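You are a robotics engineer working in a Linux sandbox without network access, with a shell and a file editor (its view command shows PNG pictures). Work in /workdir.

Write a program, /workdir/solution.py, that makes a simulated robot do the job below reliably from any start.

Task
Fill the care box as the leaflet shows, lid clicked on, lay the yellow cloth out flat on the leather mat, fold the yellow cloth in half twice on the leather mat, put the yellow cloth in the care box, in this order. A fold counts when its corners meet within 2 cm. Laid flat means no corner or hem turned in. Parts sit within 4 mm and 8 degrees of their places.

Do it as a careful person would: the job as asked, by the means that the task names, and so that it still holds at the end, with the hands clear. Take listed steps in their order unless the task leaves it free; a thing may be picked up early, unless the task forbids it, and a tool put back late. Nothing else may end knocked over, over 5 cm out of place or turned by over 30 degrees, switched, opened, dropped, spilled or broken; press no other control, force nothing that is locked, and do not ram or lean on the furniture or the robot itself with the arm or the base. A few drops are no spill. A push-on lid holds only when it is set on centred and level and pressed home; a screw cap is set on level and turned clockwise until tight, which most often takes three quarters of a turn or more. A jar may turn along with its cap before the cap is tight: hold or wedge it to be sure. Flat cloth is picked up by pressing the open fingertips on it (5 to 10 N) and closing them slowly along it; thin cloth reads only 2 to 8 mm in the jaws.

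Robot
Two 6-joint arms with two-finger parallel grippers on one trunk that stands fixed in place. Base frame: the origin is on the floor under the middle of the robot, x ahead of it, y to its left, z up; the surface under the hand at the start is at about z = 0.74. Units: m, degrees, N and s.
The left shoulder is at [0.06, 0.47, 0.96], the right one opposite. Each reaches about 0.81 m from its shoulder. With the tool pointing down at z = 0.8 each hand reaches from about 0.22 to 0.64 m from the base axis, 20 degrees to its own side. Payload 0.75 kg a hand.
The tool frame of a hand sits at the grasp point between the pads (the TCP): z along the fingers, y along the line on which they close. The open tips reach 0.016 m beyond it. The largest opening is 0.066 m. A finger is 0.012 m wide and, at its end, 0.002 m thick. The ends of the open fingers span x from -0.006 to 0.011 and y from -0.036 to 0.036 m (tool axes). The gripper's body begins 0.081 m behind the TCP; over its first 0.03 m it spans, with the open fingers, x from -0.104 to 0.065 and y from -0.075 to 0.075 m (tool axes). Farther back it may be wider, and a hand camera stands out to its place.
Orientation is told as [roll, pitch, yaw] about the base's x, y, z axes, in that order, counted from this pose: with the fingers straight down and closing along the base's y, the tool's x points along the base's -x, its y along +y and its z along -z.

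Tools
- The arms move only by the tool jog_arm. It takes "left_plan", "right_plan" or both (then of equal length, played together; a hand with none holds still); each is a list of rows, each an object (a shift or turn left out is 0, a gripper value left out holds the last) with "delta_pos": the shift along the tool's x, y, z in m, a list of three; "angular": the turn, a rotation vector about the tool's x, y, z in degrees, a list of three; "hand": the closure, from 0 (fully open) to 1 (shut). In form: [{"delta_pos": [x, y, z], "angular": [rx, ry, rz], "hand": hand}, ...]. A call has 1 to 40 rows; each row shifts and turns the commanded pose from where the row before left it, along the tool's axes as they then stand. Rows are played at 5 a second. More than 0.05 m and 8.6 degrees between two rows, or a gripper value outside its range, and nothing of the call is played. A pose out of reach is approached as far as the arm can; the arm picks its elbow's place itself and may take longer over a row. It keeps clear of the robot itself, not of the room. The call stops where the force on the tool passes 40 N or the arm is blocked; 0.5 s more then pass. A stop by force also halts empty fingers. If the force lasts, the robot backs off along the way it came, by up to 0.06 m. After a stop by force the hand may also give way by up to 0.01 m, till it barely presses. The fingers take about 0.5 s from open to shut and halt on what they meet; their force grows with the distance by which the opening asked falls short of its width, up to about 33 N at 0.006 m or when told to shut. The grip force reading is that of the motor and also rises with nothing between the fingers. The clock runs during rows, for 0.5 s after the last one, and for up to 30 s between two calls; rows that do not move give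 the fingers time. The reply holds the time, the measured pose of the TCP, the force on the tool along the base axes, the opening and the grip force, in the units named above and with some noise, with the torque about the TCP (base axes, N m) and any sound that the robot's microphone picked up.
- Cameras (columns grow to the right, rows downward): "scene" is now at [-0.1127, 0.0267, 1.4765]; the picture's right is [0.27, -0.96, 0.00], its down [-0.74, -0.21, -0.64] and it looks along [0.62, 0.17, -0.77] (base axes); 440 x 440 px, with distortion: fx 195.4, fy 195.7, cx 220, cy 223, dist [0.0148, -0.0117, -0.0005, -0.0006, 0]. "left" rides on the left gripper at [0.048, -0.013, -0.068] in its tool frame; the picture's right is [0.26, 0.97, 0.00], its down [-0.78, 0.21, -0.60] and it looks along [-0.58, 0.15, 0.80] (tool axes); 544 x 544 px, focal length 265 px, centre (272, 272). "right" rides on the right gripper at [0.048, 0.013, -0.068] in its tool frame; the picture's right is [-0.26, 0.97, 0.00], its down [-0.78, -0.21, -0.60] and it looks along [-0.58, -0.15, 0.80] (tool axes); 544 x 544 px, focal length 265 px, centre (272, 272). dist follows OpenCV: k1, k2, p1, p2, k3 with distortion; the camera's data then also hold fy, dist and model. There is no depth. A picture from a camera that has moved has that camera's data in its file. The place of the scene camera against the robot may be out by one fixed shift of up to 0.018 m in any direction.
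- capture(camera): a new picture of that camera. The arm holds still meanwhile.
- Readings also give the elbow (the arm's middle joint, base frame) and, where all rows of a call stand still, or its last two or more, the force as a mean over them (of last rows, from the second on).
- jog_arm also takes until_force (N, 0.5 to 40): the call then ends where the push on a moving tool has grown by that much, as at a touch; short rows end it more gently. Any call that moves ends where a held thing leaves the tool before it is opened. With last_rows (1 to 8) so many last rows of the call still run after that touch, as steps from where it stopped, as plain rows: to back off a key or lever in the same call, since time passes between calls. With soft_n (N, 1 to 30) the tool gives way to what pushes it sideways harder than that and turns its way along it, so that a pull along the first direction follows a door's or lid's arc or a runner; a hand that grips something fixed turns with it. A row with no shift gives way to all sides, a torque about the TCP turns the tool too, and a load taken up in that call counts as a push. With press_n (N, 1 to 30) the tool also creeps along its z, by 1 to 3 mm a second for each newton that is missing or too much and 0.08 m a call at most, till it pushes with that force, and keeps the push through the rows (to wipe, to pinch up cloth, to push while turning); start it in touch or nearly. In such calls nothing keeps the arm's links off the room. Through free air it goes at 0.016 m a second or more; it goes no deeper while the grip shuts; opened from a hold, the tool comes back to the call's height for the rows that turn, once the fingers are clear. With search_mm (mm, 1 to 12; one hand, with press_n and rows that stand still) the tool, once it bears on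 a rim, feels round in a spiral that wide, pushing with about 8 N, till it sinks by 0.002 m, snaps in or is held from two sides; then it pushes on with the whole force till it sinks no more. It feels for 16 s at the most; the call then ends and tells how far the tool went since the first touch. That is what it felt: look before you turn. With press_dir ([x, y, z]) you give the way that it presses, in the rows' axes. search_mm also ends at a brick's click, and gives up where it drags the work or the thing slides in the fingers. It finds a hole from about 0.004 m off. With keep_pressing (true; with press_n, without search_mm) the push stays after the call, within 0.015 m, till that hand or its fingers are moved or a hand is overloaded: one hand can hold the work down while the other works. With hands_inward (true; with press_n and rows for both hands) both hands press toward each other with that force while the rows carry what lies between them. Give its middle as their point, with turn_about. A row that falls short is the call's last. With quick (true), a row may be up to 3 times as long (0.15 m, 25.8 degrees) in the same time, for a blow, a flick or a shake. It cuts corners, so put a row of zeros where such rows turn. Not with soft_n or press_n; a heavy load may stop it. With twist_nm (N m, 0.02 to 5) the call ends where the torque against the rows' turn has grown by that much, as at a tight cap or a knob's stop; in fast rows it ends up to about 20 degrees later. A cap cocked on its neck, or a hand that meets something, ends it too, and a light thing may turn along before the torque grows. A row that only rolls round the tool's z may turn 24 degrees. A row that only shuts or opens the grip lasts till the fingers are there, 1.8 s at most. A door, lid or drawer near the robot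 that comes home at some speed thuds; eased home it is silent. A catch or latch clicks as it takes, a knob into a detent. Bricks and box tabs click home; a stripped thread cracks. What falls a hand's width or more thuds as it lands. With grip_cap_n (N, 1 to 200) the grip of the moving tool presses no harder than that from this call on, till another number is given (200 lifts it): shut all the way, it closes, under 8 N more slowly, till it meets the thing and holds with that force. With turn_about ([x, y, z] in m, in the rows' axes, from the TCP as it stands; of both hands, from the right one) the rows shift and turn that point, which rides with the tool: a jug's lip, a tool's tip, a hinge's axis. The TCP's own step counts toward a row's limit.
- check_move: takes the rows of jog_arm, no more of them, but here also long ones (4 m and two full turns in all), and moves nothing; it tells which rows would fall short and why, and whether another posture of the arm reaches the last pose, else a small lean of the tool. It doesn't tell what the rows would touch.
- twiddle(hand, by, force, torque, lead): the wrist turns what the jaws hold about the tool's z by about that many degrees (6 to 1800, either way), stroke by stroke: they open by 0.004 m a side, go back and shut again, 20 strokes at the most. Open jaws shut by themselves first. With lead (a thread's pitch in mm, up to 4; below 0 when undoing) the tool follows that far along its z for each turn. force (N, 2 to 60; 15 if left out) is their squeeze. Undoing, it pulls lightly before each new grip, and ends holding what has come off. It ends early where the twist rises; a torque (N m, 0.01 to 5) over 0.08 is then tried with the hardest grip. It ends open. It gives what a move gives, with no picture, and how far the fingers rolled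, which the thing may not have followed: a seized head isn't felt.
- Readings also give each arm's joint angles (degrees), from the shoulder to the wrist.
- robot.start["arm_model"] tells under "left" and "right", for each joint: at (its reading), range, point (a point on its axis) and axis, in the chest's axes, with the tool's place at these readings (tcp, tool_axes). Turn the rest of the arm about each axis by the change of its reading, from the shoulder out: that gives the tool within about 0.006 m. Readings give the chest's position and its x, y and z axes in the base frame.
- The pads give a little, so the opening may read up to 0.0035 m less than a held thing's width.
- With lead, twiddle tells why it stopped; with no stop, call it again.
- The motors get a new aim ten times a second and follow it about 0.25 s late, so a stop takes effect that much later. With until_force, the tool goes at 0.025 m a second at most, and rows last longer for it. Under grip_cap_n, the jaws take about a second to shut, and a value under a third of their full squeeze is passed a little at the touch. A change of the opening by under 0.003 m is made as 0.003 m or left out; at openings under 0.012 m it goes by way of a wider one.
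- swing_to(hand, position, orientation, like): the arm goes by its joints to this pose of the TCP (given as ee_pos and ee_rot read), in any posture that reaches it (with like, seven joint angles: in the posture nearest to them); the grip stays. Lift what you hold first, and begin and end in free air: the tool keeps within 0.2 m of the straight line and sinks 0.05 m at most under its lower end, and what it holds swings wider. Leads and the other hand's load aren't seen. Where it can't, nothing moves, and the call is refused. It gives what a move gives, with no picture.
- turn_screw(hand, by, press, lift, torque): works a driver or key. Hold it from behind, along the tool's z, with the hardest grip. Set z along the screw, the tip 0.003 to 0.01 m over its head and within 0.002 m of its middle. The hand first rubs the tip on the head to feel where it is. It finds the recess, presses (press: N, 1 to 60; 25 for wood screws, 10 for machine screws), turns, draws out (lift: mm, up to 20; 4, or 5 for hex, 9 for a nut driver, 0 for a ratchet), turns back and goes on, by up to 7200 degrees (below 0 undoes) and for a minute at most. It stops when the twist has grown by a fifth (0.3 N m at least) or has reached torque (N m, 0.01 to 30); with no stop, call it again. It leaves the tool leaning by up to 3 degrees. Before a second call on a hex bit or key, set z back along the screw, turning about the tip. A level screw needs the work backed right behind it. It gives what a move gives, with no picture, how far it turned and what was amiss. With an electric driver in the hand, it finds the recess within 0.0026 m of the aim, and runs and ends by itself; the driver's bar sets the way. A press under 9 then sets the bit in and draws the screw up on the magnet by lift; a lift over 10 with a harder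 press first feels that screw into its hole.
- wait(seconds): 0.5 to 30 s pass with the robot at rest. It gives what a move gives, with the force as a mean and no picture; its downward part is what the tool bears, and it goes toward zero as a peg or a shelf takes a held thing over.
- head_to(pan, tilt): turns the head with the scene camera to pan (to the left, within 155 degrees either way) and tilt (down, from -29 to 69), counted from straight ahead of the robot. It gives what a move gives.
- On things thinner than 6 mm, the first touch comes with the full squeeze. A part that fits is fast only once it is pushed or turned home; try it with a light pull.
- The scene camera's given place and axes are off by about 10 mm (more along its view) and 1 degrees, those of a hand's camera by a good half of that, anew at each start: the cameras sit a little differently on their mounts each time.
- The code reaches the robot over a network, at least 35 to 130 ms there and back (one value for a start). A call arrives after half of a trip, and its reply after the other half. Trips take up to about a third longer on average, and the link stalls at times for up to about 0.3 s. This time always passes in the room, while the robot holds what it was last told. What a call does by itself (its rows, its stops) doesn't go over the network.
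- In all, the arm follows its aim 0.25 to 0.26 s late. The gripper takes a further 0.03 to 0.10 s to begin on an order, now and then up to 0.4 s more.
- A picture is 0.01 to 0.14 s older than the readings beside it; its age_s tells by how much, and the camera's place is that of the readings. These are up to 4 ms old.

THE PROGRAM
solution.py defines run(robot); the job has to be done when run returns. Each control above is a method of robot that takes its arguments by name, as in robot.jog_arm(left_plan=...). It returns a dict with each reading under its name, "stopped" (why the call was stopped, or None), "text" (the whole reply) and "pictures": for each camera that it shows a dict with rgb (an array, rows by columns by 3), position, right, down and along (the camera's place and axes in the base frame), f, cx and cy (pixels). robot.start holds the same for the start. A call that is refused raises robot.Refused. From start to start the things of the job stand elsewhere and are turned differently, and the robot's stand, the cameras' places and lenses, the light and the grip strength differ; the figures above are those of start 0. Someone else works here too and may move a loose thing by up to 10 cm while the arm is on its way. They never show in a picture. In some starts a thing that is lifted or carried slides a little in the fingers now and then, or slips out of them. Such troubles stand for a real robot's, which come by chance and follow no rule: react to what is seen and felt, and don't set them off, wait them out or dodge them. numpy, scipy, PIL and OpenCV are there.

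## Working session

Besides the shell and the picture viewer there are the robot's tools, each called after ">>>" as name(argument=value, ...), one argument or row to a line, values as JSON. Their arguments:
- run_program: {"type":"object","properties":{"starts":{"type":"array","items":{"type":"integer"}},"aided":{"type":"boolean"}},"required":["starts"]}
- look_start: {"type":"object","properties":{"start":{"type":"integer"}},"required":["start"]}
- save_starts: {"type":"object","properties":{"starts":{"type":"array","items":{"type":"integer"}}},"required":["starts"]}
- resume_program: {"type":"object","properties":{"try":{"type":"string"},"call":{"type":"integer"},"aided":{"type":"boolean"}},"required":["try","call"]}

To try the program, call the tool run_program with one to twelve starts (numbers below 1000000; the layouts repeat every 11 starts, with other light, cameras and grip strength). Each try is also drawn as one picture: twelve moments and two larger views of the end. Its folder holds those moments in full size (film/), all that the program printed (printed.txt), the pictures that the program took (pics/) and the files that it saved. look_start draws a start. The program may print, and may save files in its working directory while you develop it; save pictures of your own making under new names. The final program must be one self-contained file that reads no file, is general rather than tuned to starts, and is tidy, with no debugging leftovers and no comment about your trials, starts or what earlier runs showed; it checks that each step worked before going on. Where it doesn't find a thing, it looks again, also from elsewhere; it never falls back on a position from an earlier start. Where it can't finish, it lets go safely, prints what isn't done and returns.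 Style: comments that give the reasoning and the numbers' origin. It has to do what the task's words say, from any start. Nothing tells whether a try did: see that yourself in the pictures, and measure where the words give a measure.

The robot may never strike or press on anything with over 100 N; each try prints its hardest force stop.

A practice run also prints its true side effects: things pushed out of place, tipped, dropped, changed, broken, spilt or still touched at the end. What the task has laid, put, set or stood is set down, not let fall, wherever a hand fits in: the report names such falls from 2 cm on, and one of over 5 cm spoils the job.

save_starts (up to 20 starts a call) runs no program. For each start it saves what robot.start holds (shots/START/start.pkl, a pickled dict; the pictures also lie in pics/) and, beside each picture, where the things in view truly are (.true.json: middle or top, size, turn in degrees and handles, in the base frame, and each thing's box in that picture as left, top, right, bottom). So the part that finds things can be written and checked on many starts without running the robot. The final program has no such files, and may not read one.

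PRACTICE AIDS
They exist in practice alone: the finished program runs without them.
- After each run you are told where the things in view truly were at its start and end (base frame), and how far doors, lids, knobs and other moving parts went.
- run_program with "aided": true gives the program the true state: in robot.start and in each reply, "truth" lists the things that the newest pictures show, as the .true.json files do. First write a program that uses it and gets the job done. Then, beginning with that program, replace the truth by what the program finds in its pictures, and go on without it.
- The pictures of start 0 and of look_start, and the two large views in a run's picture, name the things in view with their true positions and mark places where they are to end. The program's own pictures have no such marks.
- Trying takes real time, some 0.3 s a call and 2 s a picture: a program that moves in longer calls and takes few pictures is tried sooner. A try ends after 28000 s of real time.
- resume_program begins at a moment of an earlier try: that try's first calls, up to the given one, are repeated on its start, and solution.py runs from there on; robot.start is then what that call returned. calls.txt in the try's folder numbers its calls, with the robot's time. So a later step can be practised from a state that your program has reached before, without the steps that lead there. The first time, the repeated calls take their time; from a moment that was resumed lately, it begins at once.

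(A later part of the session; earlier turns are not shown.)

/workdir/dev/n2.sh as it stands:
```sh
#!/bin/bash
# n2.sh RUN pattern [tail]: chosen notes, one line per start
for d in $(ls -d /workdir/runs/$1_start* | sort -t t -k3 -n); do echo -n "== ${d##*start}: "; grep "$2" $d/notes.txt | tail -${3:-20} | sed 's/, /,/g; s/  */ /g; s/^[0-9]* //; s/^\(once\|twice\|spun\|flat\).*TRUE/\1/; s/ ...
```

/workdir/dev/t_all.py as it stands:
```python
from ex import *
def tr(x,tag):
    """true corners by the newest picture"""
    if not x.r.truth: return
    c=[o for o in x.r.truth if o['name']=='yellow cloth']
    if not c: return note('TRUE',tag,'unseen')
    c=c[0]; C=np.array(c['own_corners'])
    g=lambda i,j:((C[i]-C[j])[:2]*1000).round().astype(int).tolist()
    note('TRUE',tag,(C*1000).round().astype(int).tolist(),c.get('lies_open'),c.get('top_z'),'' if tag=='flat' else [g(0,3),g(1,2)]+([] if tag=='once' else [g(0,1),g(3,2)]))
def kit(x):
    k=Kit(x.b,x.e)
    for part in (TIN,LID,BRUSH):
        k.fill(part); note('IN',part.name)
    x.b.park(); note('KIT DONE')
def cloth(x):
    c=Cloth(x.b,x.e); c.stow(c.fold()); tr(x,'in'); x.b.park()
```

>>> run_program(
  starts=[0,1,10,12,22,5,9,16,26,31,25],
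  aided=true,
)

```text
start 0: the program ran to its end; ended at 31 s after 23 calls; force stops 0; side effects: none; picture: runs/162_start0/film.png
truly, at the start (base frame, m): care box middle [0.435, 0.39, 0.753], turned -28.0 degrees; polish tin middle [0.567, -0.036, 0.759], turned -91.0 degrees; polish brush middle [0.638, -0.175, 0.757], turned 77.0 degrees; polish tin lid middle [0.513, -0.116, 0.745], turned -83.0 degrees; yellow cloth middle [0.389, -0.132, 0.758], its own corners [[0.358, -0.022, 0.741], [0.364, -0.124, 0.741], [0.49, -0.228, 0.741], [0.319, -0.151, 0.741]], 24% lying open; leather mat top [0.455, 0.195, 0.742], turned -90.0 degrees; care box top [0.418, 0.357, 0.747], turned -28.0 degrees; long candle arm middle [0.31, -0.595, 0.769], turned -90.0 degrees; candlestick foot middle [0.49, -0.595, 0.819], turned -90.0 degrees; drip pan middle [0.41, -0.355, 0.745], turned -90.0 degrees; drip pan middle [0.315, -0.355, 0.745], turned -90.0 degrees
truly, at the end (base frame, m): care box middle [0.435, 0.39, 0.753], turned -28.0 degrees; polish tin middle [0.567, -0.036, 0.759], turned -91.0 degrees; polish brush middle [0.638, -0.175, 0.757], turned 77.0 degrees; polish tin lid middle [0.513, -0.116, 0.745], turned -83.0 degrees; yellow cloth middle [0.389, -0.132, 0.758], its own corners [[0.358, -0.022, 0.741], [0.364, -0.124, 0.741], [0.49, -0.228, 0.741], [0.319, -0.151, 0.741]], 24% lying open; leather mat top [0.455, 0.195, 0.742], turned -90.0 degrees; care box top [0.418, 0.357, 0.747], turned -28.0 degrees; flat offcut middle [0.265, 0.752, 0.888], turned -173.0 degrees; drip pan middle [0.315, -0.355, 0.745], turned -90.0 degrees; drip pan middle [0.41, -0.355, 0.745], turned -90.0 degrees; long candle arm middle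 [0.31, -0.595, 0.769], turned -90.0 degrees; drip pan middle [0.315, -0.26, 0.745], turned -90.0 degrees; drip pan middle [0.41, -0.26, 0.745], turned -90.0 degrees; drip pan middle [0.5, -0.307, 0.745], turned -90.0 degrees; candlestick foot middle [0.49, -0.595, 0.819], turned -90.0 degrees; large forged hook middle [0.07, 0.73, 0.883], turned -172.0 degrees

start 1: the program ran to its end; ended at 30 s after 23 calls; force stops 0; side effects: none; picture: runs/162_start1/film.png
truly, at the start (base frame, m): care box middle [0.425, 0.459, 0.752], turned 81.0 degrees; polish tin middle [0.517, -0.023, 0.759], turned -69.0 degrees; polish brush middle [0.651, -0.134, 0.757], turned 77.0 degrees; polish tin lid middle [0.557, -0.11, 0.745], turned 173.0 degrees; yellow cloth middle [0.389, -0.132, 0.758], its own corners [[0.358, -0.022, 0.741], [0.364, -0.124, 0.741], [0.49, -0.229, 0.741], [0.319, -0.151, 0.741]], 24% lying open; leather mat top [0.455, 0.195, 0.742], turned -90.0 degrees; care box top [0.461, 0.453, 0.746], turned 81.0 degrees; drip pan middle [0.315, -0.26, 0.745], turned -90.0 degrees; drip pan middle [0.41, -0.26, 0.745], turned -90.0 degrees; drip pan middle [0.315, -0.355, 0.745], turned -90.0 degrees; drip pan middle [0.5, -0.307, 0.745], turned -90.0 degrees; drip pan middle [0.41, -0.355, 0.745], turned -90.0 degrees; short candle arm middle [0.585, -0.32, 0.767], turned -90.0 degrees
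truly, at the end (base frame, m): care box middle [0.425, 0.459, 0.752], turned 81.0 degrees; polish tin middle [0.517, -0.023, 0.759], turned -69.0 degrees; polish brush middle [0.651, -0.134, 0.757], turned 77.0 degrees; polish tin lid middle [0.557, -0.11, 0.745], turned 173.0 degrees; yellow cloth middle [0.389, -0.132, 0.758], its own corners [[0.358, -0.022, 0.741], [0.364, -0.124, 0.741], [0.49, -0.229, 0.741], [0.319, -0.151, 0.741]], 24% lying open; leather mat top [0.455, 0.195, 0.742], turned -90.0 degrees; care box top [0.461, 0.453, 0.746], turned 81.0 degrees; drip pan middle [0.315, -0.355, 0.745], turned -90.0 degrees; flat offcut middle [0.265, 0.752, 0.888], turned -173.0 degrees; drip pan middle [0.41, -0.355, 0.745], turned -90.0 degrees; long candle arm middle [0.31, -0.595, 0.769], turned -90.0 degrees; drip pan middle [0.315, -0.26, 0.745], turned -90.0 degrees; drip pan middle [0.41, -0.26, 0.745], turned -90.0 degrees; drip pan middle [0.5, -0.307, 0.745], turned -90.0 degrees; candlestick foot middle [0.49, -0.595, 0.819], turned -90.0 degrees; large forged hook middle [0.07, 0.73, 0.883], turned -172.0 degrees

start 10: the program ran to its end; ended at 32 s after 25 calls; force stops 0; side effects: none; picture: runs/162_start10/film.png
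truly, at the start (base frame, m): care box middle [0.491, 0.42, 0.753], turned -123.0 degrees; polish tin middle [0.479, -0.052, 0.759], turned 141.0 degrees; polish brush middle [0.599, -0.077, 0.757], turned -94.0 degrees; polish tin lid middle [0.688, -0.198, 0.745], turned -65.0 degrees; yellow cloth middle [0.389, -0.132, 0.758], its own corners [[0.358, -0.022, 0.741], [0.364, -0.124, 0.741], [0.49, -0.229, 0.741], [0.319, -0.151, 0.741]], 24% lying open; leather mat top [0.455, 0.195, 0.742], turned -90.0 degrees; care box top [0.46, 0.441, 0.746], turned -123.0 degrees; drip pan middle [0.315, -0.26, 0.745], turned -90.0 degrees; drip pan middle [0.41, -0.26, 0.745], turned -90.0 degrees; drip pan middle [0.5, -0.307, 0.745], turned -90.0 degrees; drip pan middle [0.315, -0.355, 0.745], turned -90.0 degrees; drip pan middle [0.41, -0.355, 0.745], turned -90.0 degrees; short candle arm middle [0.585, -0.32, 0.767], turned -90.0 degrees
truly, at the end (base frame, m): care box middle [0.491, 0.42, 0.753], turned -123.0 degrees; polish tin middle [0.479, -0.052, 0.759], turned 141.0 degrees; polish brush middle [0.599, -0.077, 0.757], turned -94.0 degrees; polish tin lid middle [0.688, -0.198, 0.745], turned -65.0 degrees; yellow cloth middle [0.389, -0.132, 0.758], its own corners [[0.358, -0.022, 0.741], [0.364, -0.124, 0.741], [0.49, -0.229, 0.741], [0.319, -0.151, 0.741]], 24% lying open; leather mat top [0.455, 0.195, 0.742], turned -90.0 degrees; care box top [0.46, 0.441, 0.746], turned -123.0 degrees; flat offcut middle [0.265, 0.752, 0.888], turned -173.0 degrees; drip pan middle [0.315, -0.355, 0.745], turned -90.0 degrees; drip pan middle [0.41, -0.355, 0.745], turned -90.0 degrees; long candle arm middle [0.31, -0.595, 0.769], turned -90.0 degrees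; drip pan middle [0.315, -0.26, 0.745], turned -90.0 degrees; drip pan middle [0.41, -0.26, 0.745], turned -90.0 degrees; drip pan middle [0.5, -0.307, 0.745], turned -90.0 degrees; candlestick foot middle [0.49, -0.595, 0.819], turned -90.0 degrees; large forged hook middle [0.07, 0.73, 0.883], turned -172.0 degrees

start 12: the program ran to its end; ended at 33 s after 24 calls; force stops 0; side effects: none; picture: runs/162_start12/film.png
truly, at the start (base frame, m): care box middle [0.425, 0.459, 0.752], turned 81.0 degrees; polish tin middle [0.517, -0.023, 0.759], turned -69.0 degrees; polish brush middle [0.651, -0.134, 0.757], turned 77.0 degrees; polish tin lid middle [0.557, -0.11, 0.745], turned 173.0 degrees; yellow cloth middle [0.389, -0.132, 0.758], its own corners [[0.358, -0.022, 0.741], [0.364, -0.124, 0.741], [0.49, -0.229, 0.741], [0.319, -0.151, 0.741]], 24% lying open; leather mat top [0.455, 0.195, 0.742], turned -90.0 degrees; care box top [0.461, 0.453, 0.746], turned 81.0 degrees; long candle arm middle [0.31, -0.595, 0.769], turned -90.0 degrees; candlestick foot middle [0.49, -0.595, 0.819], turned -90.0 degrees; drip pan middle [0.41, -0.355, 0.745], turned -90.0 degrees; drip pan middle [0.315, -0.355, 0.745], turned -90.0 degrees
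truly, at the end (base frame, m): care box middle [0.425, 0.459, 0.752], turned 81.0 degrees; polish tin middle [0.517, -0.023, 0.759], turned -69.0 degrees; polish brush middle [0.651, -0.134, 0.757], turned 77.0 degrees; polish tin lid middle [0.557, -0.11, 0.745], turned 173.0 degrees; yellow cloth middle [0.389, -0.132, 0.758], its own corners [[0.358, -0.022, 0.741], [0.364, -0.124, 0.741], [0.49, -0.229, 0.741], [0.319, -0.151, 0.741]], 24% lying open; leather mat top [0.455, 0.195, 0.742], turned -90.0 degrees; care box top [0.461, 0.453, 0.746], turned 81.0 degrees; drip pan middle [0.315, -0.355, 0.745], turned -90.0 degrees; flat offcut middle [0.265, 0.752, 0.888], turned -173.0 degrees; drip pan middle [0.41, -0.355, 0.745], turned -90.0 degrees; long candle arm middle [0.31, -0.595, 0.769], turned -90.0 degrees; drip pan middle [0.315, -0.26, 0.745], turned -90.0 degrees; drip pan middle [0.41, -0.26, 0.745], turned -90.0 degrees; drip pan middle [0.5, -0.307, 0.745], turned -90.0 degrees; candlestick foot middle [0.49, -0.595, 0.819], turned -90.0 degrees; large forged hook middle [0.07, 0.73, 0.883], turned -172.0 degrees

start 22: the program ran to its end; ended at 32 s after 23 calls; force stops 0; side effects: none; picture: runs/162_start22/film.png
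truly, at the start (base frame, m): care box middle [0.435, 0.389, 0.753], turned -28.0 degrees; polish tin middle [0.567, -0.036, 0.759], turned -91.0 degrees; polish brush middle [0.638, -0.176, 0.757], turned 76.0 degrees; polish tin lid middle [0.513, -0.116, 0.745], turned -83.0 degrees; yellow cloth middle [0.389, -0.132, 0.758], its own corners [[0.358, -0.022, 0.741], [0.364, -0.124, 0.741], [0.49, -0.229, 0.741], [0.319, -0.151, 0.741]], 24% lying open; leather mat top [0.455, 0.195, 0.742], turned -90.0 degrees; care box top [0.418, 0.357, 0.747], turned -28.0 degrees; long candle arm middle [0.31, -0.595, 0.769], turned -90.0 degrees; candlestick foot middle [0.49, -0.595, 0.819], turned -90.0 degrees; drip pan middle [0.41, -0.355, 0.745], turned -90.0 degrees; drip pan middle [0.315, -0.355, 0.745], turned -90.0 degrees
truly, at the end (base frame, m): care box middle [0.435, 0.389, 0.753], turned -28.0 degrees; polish tin middle [0.567, -0.036, 0.759], turned -91.0 degrees; polish brush middle [0.638, -0.176, 0.757], turned 76.0 degrees; polish tin lid middle [0.513, -0.116, 0.745], turned -83.0 degrees; yellow cloth middle [0.389, -0.132, 0.758], its own corners [[0.358, -0.022, 0.741], [0.364, -0.124, 0.741], [0.49, -0.229, 0.741], [0.319, -0.151, 0.741]], 24% lying open; leather mat top [0.455, 0.195, 0.742], turned -90.0 degrees; care box top [0.418, 0.357, 0.747], turned -28.0 degrees; drip pan middle [0.315, -0.355, 0.745], turned -90.0 degrees; flat offcut middle [0.265, 0.752, 0.888], turned -173.0 degrees; drip pan middle [0.41, -0.355, 0.745], turned -90.0 degrees; long candle arm middle [0.31, -0.595, 0.769], turned -90.0 degrees; drip pan middle [0.315, -0.26, 0.745], turned -90.0 degrees; drip pan middle [0.41, -0.26, 0.745], turned -90.0 degrees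; drip pan middle [0.5, -0.307, 0.745], turned -90.0 degrees; candlestick foot middle [0.49, -0.595, 0.819], turned -90.0 degrees; large forged hook middle [0.07, 0.73, 0.883], turned -172.0 degrees

start 5: the program ran to its end; ended at 32 s after 24 calls; force stops 0; side effects: none; picture: runs/162_start5/film.png
truly, at the start (base frame, m): care box middle [0.471, 0.415, 0.753], turned -11.0 degrees; polish tin middle [0.521, -0.056, 0.759], turned 172.0 degrees; polish brush middle [0.608, -0.087, 0.757], turned 102.0 degrees; polish tin lid middle [0.522, -0.142, 0.745], turned 95.0 degrees; yellow cloth middle [0.389, -0.132, 0.758], its own corners [[0.358, -0.022, 0.741], [0.364, -0.124, 0.741], [0.49, -0.228, 0.741], [0.319, -0.151, 0.741]], 24% lying open; leather mat top [0.455, 0.195, 0.742], turned -90.0 degrees; care box top [0.464, 0.378, 0.747], turned -11.0 degrees; drip pan middle [0.315, -0.26, 0.745], turned -90.0 degrees; drip pan middle [0.41, -0.26, 0.745], turned -90.0 degrees; drip pan middle [0.315, -0.355, 0.745], turned -90.0 degrees; drip pan middle [0.5, -0.307, 0.745], turned -90.0 degrees; drip pan middle [0.41, -0.355, 0.745], turned -90.0 degrees; short candle arm middle [0.585, -0.32, 0.767], turned -90.0 degrees
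truly, at the end (base frame, m): care box middle [0.471, 0.415, 0.753], turned -11.0 degrees; polish tin middle [0.521, -0.056, 0.759], turned 172.0 degrees; polish brush middle [0.608, -0.087, 0.757], turned 102.0 degrees; polish tin lid middle [0.522, -0.142, 0.745], turned 95.0 degrees; yellow cloth middle [0.389, -0.132, 0.758], its own corners [[0.358, -0.022, 0.741], [0.364, -0.124, 0.741], [0.49, -0.228, 0.741], [0.319, -0.151, 0.741]], 24% lying open; leather mat top [0.455, 0.195, 0.742], turned -90.0 degrees; care box top [0.464, 0.378, 0.747], turned -11.0 degrees; drip pan middle [0.315, -0.355, 0.745], turned -90.0 degrees; flat offcut middle [0.265, 0.752, 0.888], turned -173.0 degrees; drip pan middle [0.41, -0.355, 0.745], turned -90.0 degrees; long candle arm middle [0.31, -0.595, 0.769], turned -90.0 degrees; drip pan middle [0.315, -0.26, 0.745], turned -90.0 degrees; drip pan middle [0.41, -0.26, 0.745], turned -90.0 degrees; drip pan middle [0.5, -0.307, 0.745], turned -90.0 degrees; large forged hook middle [0.07, 0.73, 0.883], turned -172.0 degrees; candlestick foot middle [0.49, -0.595, 0.819], turned -90.0 degrees

start 9: the program ran to its end; ended at 33 s after 25 calls; force stops 0; side effects: none; picture: runs/162_start9/film.png
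truly, at the start (base frame, m): care box middle [0.414, 0.419, 0.753], turned 177.0 degrees; polish tin middle [0.59, -0.036, 0.759], turned -91.0 degrees; polish brush middle [0.645, -0.203, 0.757], turned -90.0 degrees; polish tin lid middle [0.522, -0.143, 0.745], turned 49.0 degrees; yellow cloth middle [0.389, -0.132, 0.758], its own corners [[0.358, -0.022, 0.741], [0.364, -0.124, 0.741], [0.49, -0.229, 0.741], [0.319, -0.151, 0.741]], 24% lying open; leather mat top [0.455, 0.195, 0.742], turned -90.0 degrees; care box top [0.416, 0.456, 0.746], turned 177.0 degrees; long candle arm middle [0.31, -0.595, 0.769], turned -90.0 degrees; candlestick foot middle [0.49, -0.595, 0.819], turned -90.0 degrees; care kit leaflet middle [0.771, 0.144, 0.873], turned -89.0 degrees; drip pan middle [0.41, -0.355, 0.745], turned -90.0 degrees; drip pan middle [0.315, -0.355, 0.745], turned -90.0 degrees
truly, at the end (base frame, m): care box middle [0.414, 0.419, 0.753], turned 177.0 degrees; polish tin middle [0.59, -0.036, 0.759], turned -91.0 degrees; polish brush middle [0.645, -0.203, 0.757], turned -90.0 degrees; polish tin lid middle [0.522, -0.143, 0.745], turned 49.0 degrees; yellow cloth middle [0.389, -0.132, 0.758], its own corners [[0.358, -0.022, 0.741], [0.364, -0.124, 0.741], [0.49, -0.229, 0.741], [0.319, -0.151, 0.741]], 24% lying open; leather mat top [0.455, 0.195, 0.742], turned -90.0 degrees; care box top [0.416, 0.456, 0.746], turned 177.0 degrees; flat offcut middle [0.265, 0.752, 0.888], turned -173.0 degrees; drip pan middle [0.315, -0.355, 0.745], turned -90.0 degrees; drip pan middle [0.41, -0.355, 0.745], turned -90.0 degrees; long candle arm middle [0.31, -0.595, 0.769], turned -90.0 degrees; drip pan middle [0.315, -0.26, 0.745], turned -90.0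 degrees; drip pan middle [0.41, -0.26, 0.745], turned -90.0 degrees; drip pan middle [0.5, -0.307, 0.745], turned -90.0 degrees; candlestick foot middle [0.49, -0.595, 0.819], turned -90.0 degrees; large forged hook middle [0.07, 0.73, 0.883], turned -172.0 degrees

start 16: the program ran to its end; ended at 30 s after 23 calls; force stops 0; side effects: none; picture: runs/162_start16/film.png
truly, at the start (base frame, m): care box middle [0.472, 0.415, 0.753], turned -11.0 degrees; polish tin middle [0.521, -0.056, 0.759], turned 172.0 degrees; polish brush middle [0.608, -0.088, 0.757], turned 102.0 degrees; polish tin lid middle [0.521, -0.142, 0.745], turned 95.0 degrees; yellow cloth middle [0.389, -0.132, 0.758], its own corners [[0.358, -0.022, 0.741], [0.364, -0.124, 0.741], [0.49, -0.229, 0.741], [0.319, -0.151, 0.741]], 24% lying open; leather mat top [0.455, 0.195, 0.742], turned -90.0 degrees; care box top [0.465, 0.378, 0.747], turned -11.0 degrees; drip pan middle [0.315, -0.26, 0.745], turned -90.0 degrees; drip pan middle [0.41, -0.26, 0.745], turned -90.0 degrees
truly, at the end (base frame, m): care box middle [0.472, 0.415, 0.753], turned -11.0 degrees; polish tin middle [0.521, -0.056, 0.759], turned 172.0 degrees; polish brush middle [0.608, -0.088, 0.757], turned 102.0 degrees; polish tin lid middle [0.521, -0.142, 0.745], turned 95.0 degrees; yellow cloth middle [0.389, -0.132, 0.758], its own corners [[0.358, -0.022, 0.741], [0.364, -0.124, 0.741], [0.49, -0.229, 0.741], [0.319, -0.151, 0.741]], 24% lying open; leather mat top [0.455, 0.195, 0.742], turned -90.0 degrees; care box top [0.465, 0.378, 0.747], turned -11.0 degrees; drip pan middle [0.315, -0.355, 0.745], turned -90.0 degrees; flat offcut middle [0.265, 0.752, 0.888],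 turned -173.0 degrees; drip pan middle [0.41, -0.355, 0.745], turned -90.0 degrees; long candle arm middle [0.31, -0.595, 0.769], turned -90.0 degrees; drip pan middle [0.315, -0.26, 0.745], turned -90.0 degrees; drip pan middle [0.41, -0.26, 0.745], turned -90.0 degrees; drip pan middle [0.5, -0.307, 0.745], turned -90.0 degrees; candlestick foot middle [0.49, -0.595, 0.819], turned -90.0 degrees; large forged hook middle [0.07, 0.73, 0.883], turned -172.0 degrees

start 26: the program ran to its end; ended at 33 s after 27 calls; force stops 0; side effects: none; picture: runs/162_start26/film.png
truly, at the start (base frame, m): care box middle [0.489, 0.428, 0.752], turned -101.0 degrees; polish tin middle [0.465, -0.044, 0.759], turned -2.0 degrees; polish brush middle [0.68, -0.155, 0.757], turned -9.0 degrees; polish tin lid middle [0.568, -0.142, 0.745], turned 91.0 degrees; yellow cloth middle [0.389, -0.132, 0.758], its own corners [[0.358, -0.022, 0.741], [0.364, -0.124, 0.741], [0.49, -0.229, 0.741], [0.319, -0.151, 0.741]], 24% lying open; leather mat top [0.455, 0.195, 0.742], turned -90.0 degrees; care box top [0.453, 0.435, 0.746], turned -101.0 degrees; long candle arm middle [0.31, -0.595, 0.769], turned -90.0 degrees; candlestick foot middle [0.49, -0.595, 0.819], turned -90.0 degrees; drip pan middle [0.315, -0.355, 0.745], turned -90.0 degrees; drip pan middle [0.41, -0.355, 0.745], turned -90.0 degrees; care kit leaflet middle [0.796, 0.173, 0.873], turned -96.0 degrees; candlestick leaflet middle [0.779, -0.595, 0.873], turned -90.0 degrees
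truly, at the end (base frame, m): care box middle [0.489, 0.428, 0.752], turned -101.0 degrees; polish tin middle [0.465, -0.044, 0.759], turned -2.0 degrees; polish brush middle [0.68, -0.155, 0.757], turned -9.0 degrees; polish tin lid middle [0.568, -0.142, 0.745], turned 91.0 degrees; yellow cloth middle [0.389, -0.132, 0.758], its own corners [[0.358, -0.022, 0.741], [0.364, -0.124, 0.741], [0.49, -0.229, 0.741], [0.319, -0.151, 0.741]], 24% lying open; leather mat top [0.455, 0.195, 0.742], turned -90.0 degrees; care box top [0.453, 0.435, 0.746], turned -101.0 degrees; flat offcut middle [0.265, 0.752, 0.888], turned -173.0 degrees; drip pan middle [0.315, -0.355, 0.745], turned -90.0 degrees; drip pan middle [0.41, -0.355, 0.745], turned -90.0 degrees; long candle arm middle [0.31, -0.595, 0.769], turned -90.0 degrees; drip pan middle [0.315, -0.26, 0.745], turned -90.0 degrees; drip pan middle [0.41, -0.26, 0.745], turned -90.0 degrees; drip pan middle [0.5, -0.307, 0.745], turned -90.0 degrees; large forged hook middle [0.07, 0.73, 0.883], turned -172.0 degrees; candlestick foot middle [0.49, -0.595, 0.819], turned -90.0 degrees

start 31: the program ran to its end; ended at 30 s after 23 calls; force stops 0; side effects: none; picture: runs/162_start31/film.png
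truly, at the start (base frame, m): care box middle [0.414, 0.419, 0.753], turned 177.0 degrees; polish tin middle [0.59, -0.036, 0.759], turned -91.0 degrees; polish brush middle [0.645, -0.203, 0.757], turned -90.0 degrees; polish tin lid middle [0.522, -0.143, 0.745], turned 49.0 degrees; yellow cloth middle [0.389, -0.132, 0.758], its own corners [[0.358, -0.022, 0.741], [0.364, -0.124, 0.741], [0.49, -0.228, 0.741], [0.319, -0.151, 0.741]], 24% lying open; leather mat top [0.455, 0.195, 0.742], turned -90.0 degrees; care box top [0.416, 0.456, 0.746], turned 177.0 degrees; drip pan middle [0.315, -0.26, 0.745], turned -90.0 degrees; drip pan middle [0.41, -0.26, 0.745], turned -90.0 degrees; drip pan middle [0.315, -0.355, 0.745], turned -90.0 degrees; drip pan middle [0.5, -0.307, 0.745], turned -90.0 degrees; drip pan middle [0.41, -0.355, 0.745], turned -90.0 degrees; care kit leaflet middle [0.77, 0.144, 0.873], turned -89.0 degrees; short candle arm middle [0.585, -0.32, 0.767], turned -90.0 degrees
truly, at the end (base frame, m): care box middle [0.414, 0.419, 0.753], turned 177.0 degrees; polish tin middle [0.59, -0.036, 0.759], turned -91.0 degrees; polish brush middle [0.645, -0.203, 0.757], turned -90.0 degrees; polish tin lid middle [0.522, -0.143, 0.745], turned 49.0 degrees; yellow cloth middle [0.389, -0.132, 0.758], its own corners [[0.358, -0.022, 0.741], [0.364, -0.124, 0.741], [0.49, -0.228, 0.741], [0.319, -0.151, 0.741]], 24% lying open; leather mat top [0.455, 0.195, 0.742], turned -90.0 degrees; care box top [0.416, 0.456, 0.746], turned 177.0 degrees; drip pan middle [0.315, -0.355, 0.745], turned -90.0 degrees; flat offcut middle [0.265, 0.752, 0.888], turned -173.0 degrees; drip pan middle [0.41, -0.355, 0.745], turned -90.0 degrees; long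 candle arm middle [0.31, -0.595, 0.769], turned -90.0 degrees; drip pan middle [0.315, -0.26, 0.745], turned -90.0 degrees; drip pan middle [0.41, -0.26, 0.745], turned -90.0 degrees; drip pan middle [0.5, -0.307, 0.745], turned -90.0 degrees; candlestick foot middle [0.49, -0.595, 0.819], turned -90.0 degrees; large forged hook middle [0.07, 0.73, 0.883], turned -172.0 degrees

start 25: the program ran to its end; ended at 32 s after 24 calls; force stops 0; side effects: none; picture: runs/162_start25/film.png
truly, at the start (base frame, m): care box middle [0.387, 0.442, 0.752], turned -178.0 degrees; polish tin middle [0.661, 0.179, 0.76], turned -9.0 degrees; polish brush middle [0.559, -0.066, 0.757], turned -2.0 degrees; polish tin lid middle [0.614, -0.151, 0.745], turned 100.0 degrees; yellow cloth middle [0.389, -0.132, 0.758], its own corners [[0.358, -0.022, 0.741], [0.364, -0.124, 0.741], [0.49, -0.229, 0.741], [0.319, -0.151, 0.741]], 24% lying open; leather mat top [0.455, 0.195, 0.742], turned -90.0 degrees; care box top [0.385, 0.479, 0.746], turned -178.0 degrees; drip pan middle [0.315, -0.26, 0.745], turned -90.0 degrees; drip pan middle [0.41, -0.26, 0.745], turned -90.0 degrees
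truly, at the end (base frame, m): care box middle [0.387, 0.442, 0.752], turned -178.0 degrees; polish tin middle [0.661, 0.179, 0.76], turned -9.0 degrees; polish brush middle [0.559, -0.066, 0.757], turned -2.0 degrees; polish tin lid middle [0.614, -0.151, 0.745], turned 100.0 degrees; yellow cloth middle [0.389, -0.132, 0.758], its own corners [[0.358, -0.022, 0.741], [0.364, -0.124, 0.741], [0.49, -0.229, 0.741], [0.319, -0.151, 0.741]], 24% lying open; leather mat top [0.455, 0.195, 0.742], turned -90.0 degrees; care box top [0.385, 0.479, 0.746], turned -178.0 degrees; drip pan middle [0.315, -0.355, 0.745], turned -90.0 degrees; flat offcut middle [0.265, 0.752, 0.888], turned -173.0 degrees; drip pan middle [0.41, -0.355, 0.745], turned -90.0 degrees; long candle arm middle [0.31, -0.595, 0.769], turned -90.0 degrees; drip pan middle [0.315, -0.26, 0.745], turned -90.0 degrees; drip pan middle [0.41, -0.26, 0.745], turned -90.0 degrees; drip pan middle [0.5, -0.307, 0.745], turned -90.0 degrees; candlestick foot middle [0.49, -0.595, 0.819], turned -90.0 degrees; short candle arm middle [0.585, -0.32, 0.767], turned -90.0 degrees
```

```bash
cd /workdir; dev/n2.sh 162 ' V \|rror' 3
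```

```text
== 0: V f7 roll err -0.28 z0 0.7 (5.1 -4.8) f3 roll err -0.16 z0 0.8 (4.9 -5.0)|
== 1: V f7 roll err -0.17 z0 0.0 (4.9 -5.2) f3 roll err -0.13 z0 -0.1 (4.9 -4.5)|
== 5: V f7 roll err 0.20 z0 1.1 (4.9 -4.9) f3 roll err 0.14 z0 1.1 (4.2 -4.8)|
== 9: V f7 roll err 0.17 z0 1.2 (5.4 -4.6) f3 roll err -0.31 z0 1.1 (5.3 -5.1)|
== 10: V f7 roll err 0.04 z0 -0.5 (4.9 -5.3) f3 roll err -0.32 z0 -0.4 (4.6 -4.5)|
== 12: V f7 roll err -0.48 z0 -0.3 (4.8 -4.8) f3 roll err -0.41 z0 -0.0 (5.1 -4.7)|
== 16: V f7 roll err 0.46 z0 0.9 (5.0 -4.9) f3 roll err 0.47 z0 1.1 (4.7 -4.5)|
== 22: V f7 roll err -0.38 z0 -0.6 (4.9 -4.7) f3 roll err -0.63 z0 -0.6 (5.1 -5.2)|
== 25: V f7 roll err 0.81 z0 3.2 (4.5 -4.4) f3 roll err 0.73 z0 3.4 (5.2 -4.9)|
== 26: V f7 roll err 0.10 z0 0.6 (5.0 -4.9) f3 roll err 0.22 z0 0.6 (4.6 -5.5)|
== 31: V f7 roll err -0.07 z0 1.1 (4.7 -4.9) f3 roll err -0.13 z0 1.3 (5.0 -4.9)|
```

```bash
cd /workdir; wc -l src/*.py; cat src/z_run.py; cat dev/t_z2.py
```

```text
   105 src/a_geometry.py
   304 src/b_motion.py
   257 src/c_vision.py
    85 src/d_things.py
   203 src/d_tparts.py
   107 src/e_survey.py
   157 src/f_eyes.py
   101 src/g_cloth_vision.py
   387 src/h_kit.py
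   584 src/i_cloth.py
    26 src/z_run.py
  2316 total
# ----------------------------------------------------------------------------
# The job
# ----------------------------------------------------------------------------
def run(robot):
    body = Body(robot)
    eyes = Eyes(body)
    steps_left = ["tin", "lid", "brush", "folding the cloth", "the cloth into the box"]
    cloth = None
    try:
        eyes.survey()
        kit = Kit(body, eyes)
        for part in (TIN, LID, BRUSH):
            kit.fill(part)
            steps_left.pop(0)
        cloth = Cloth(body, eyes)
        sheet = cloth.fold()
        steps_left.pop(0)
        cloth.stow(sheet)
        print("The job is done.")
    except (Trouble, Miss, robot.Refused) as trouble:
        print(f"Stopped: {trouble}.  Not done: {', '.join(steps_left)}.")
        if cloth:
            cloth.recover(trouble)
        else:
            body.back_off(*HANDS)
    body.park()
from t_all import *
def touch(c,hand,p,yaw,way,roll,op=0.066,force=7):
    b=c.body; pose=c.tipped(c.touching(hand,p+abs(np.radians(roll))*op/2*UP,yaw),way,np.radians(roll))
    c.come_down(hand,pose,op,within=0.002); b.press(hand,force,[{}]*6)
    pos,ax=b.pose(hand); y=ax[:,1]*np.sign(ax[:,1]@way); t=pos+ax@PAD
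    return t[2]-c.eyes.mat[2],y[2]
def go(x):
    c=Cloth(x.b,x.e); p=at_height(x.e.mat+0,0)[:3] if 0 else np.array([0.39,x.e.mat[1]-0.11,x.e.mat[2]]); way=np.array([0,1.,0]); o=[]
    for f in (7,3):
        r=[touch(c,'left',p,0,way,a,force=f) for a in (5,-5)]
        (z1,s1),(z2,s2)=r; e=((z1-z2)/0.034-(s1+s2))/2; z0=z1-0.034*(s1+e)
        o.append('f%d roll err %.2f z0 %.1f (%.1f %.1f)'%(f,np.degrees(e),1000*z0,np.degrees(s1),np.degrees(s2)))
    note('V',*o); x.b.park()
```

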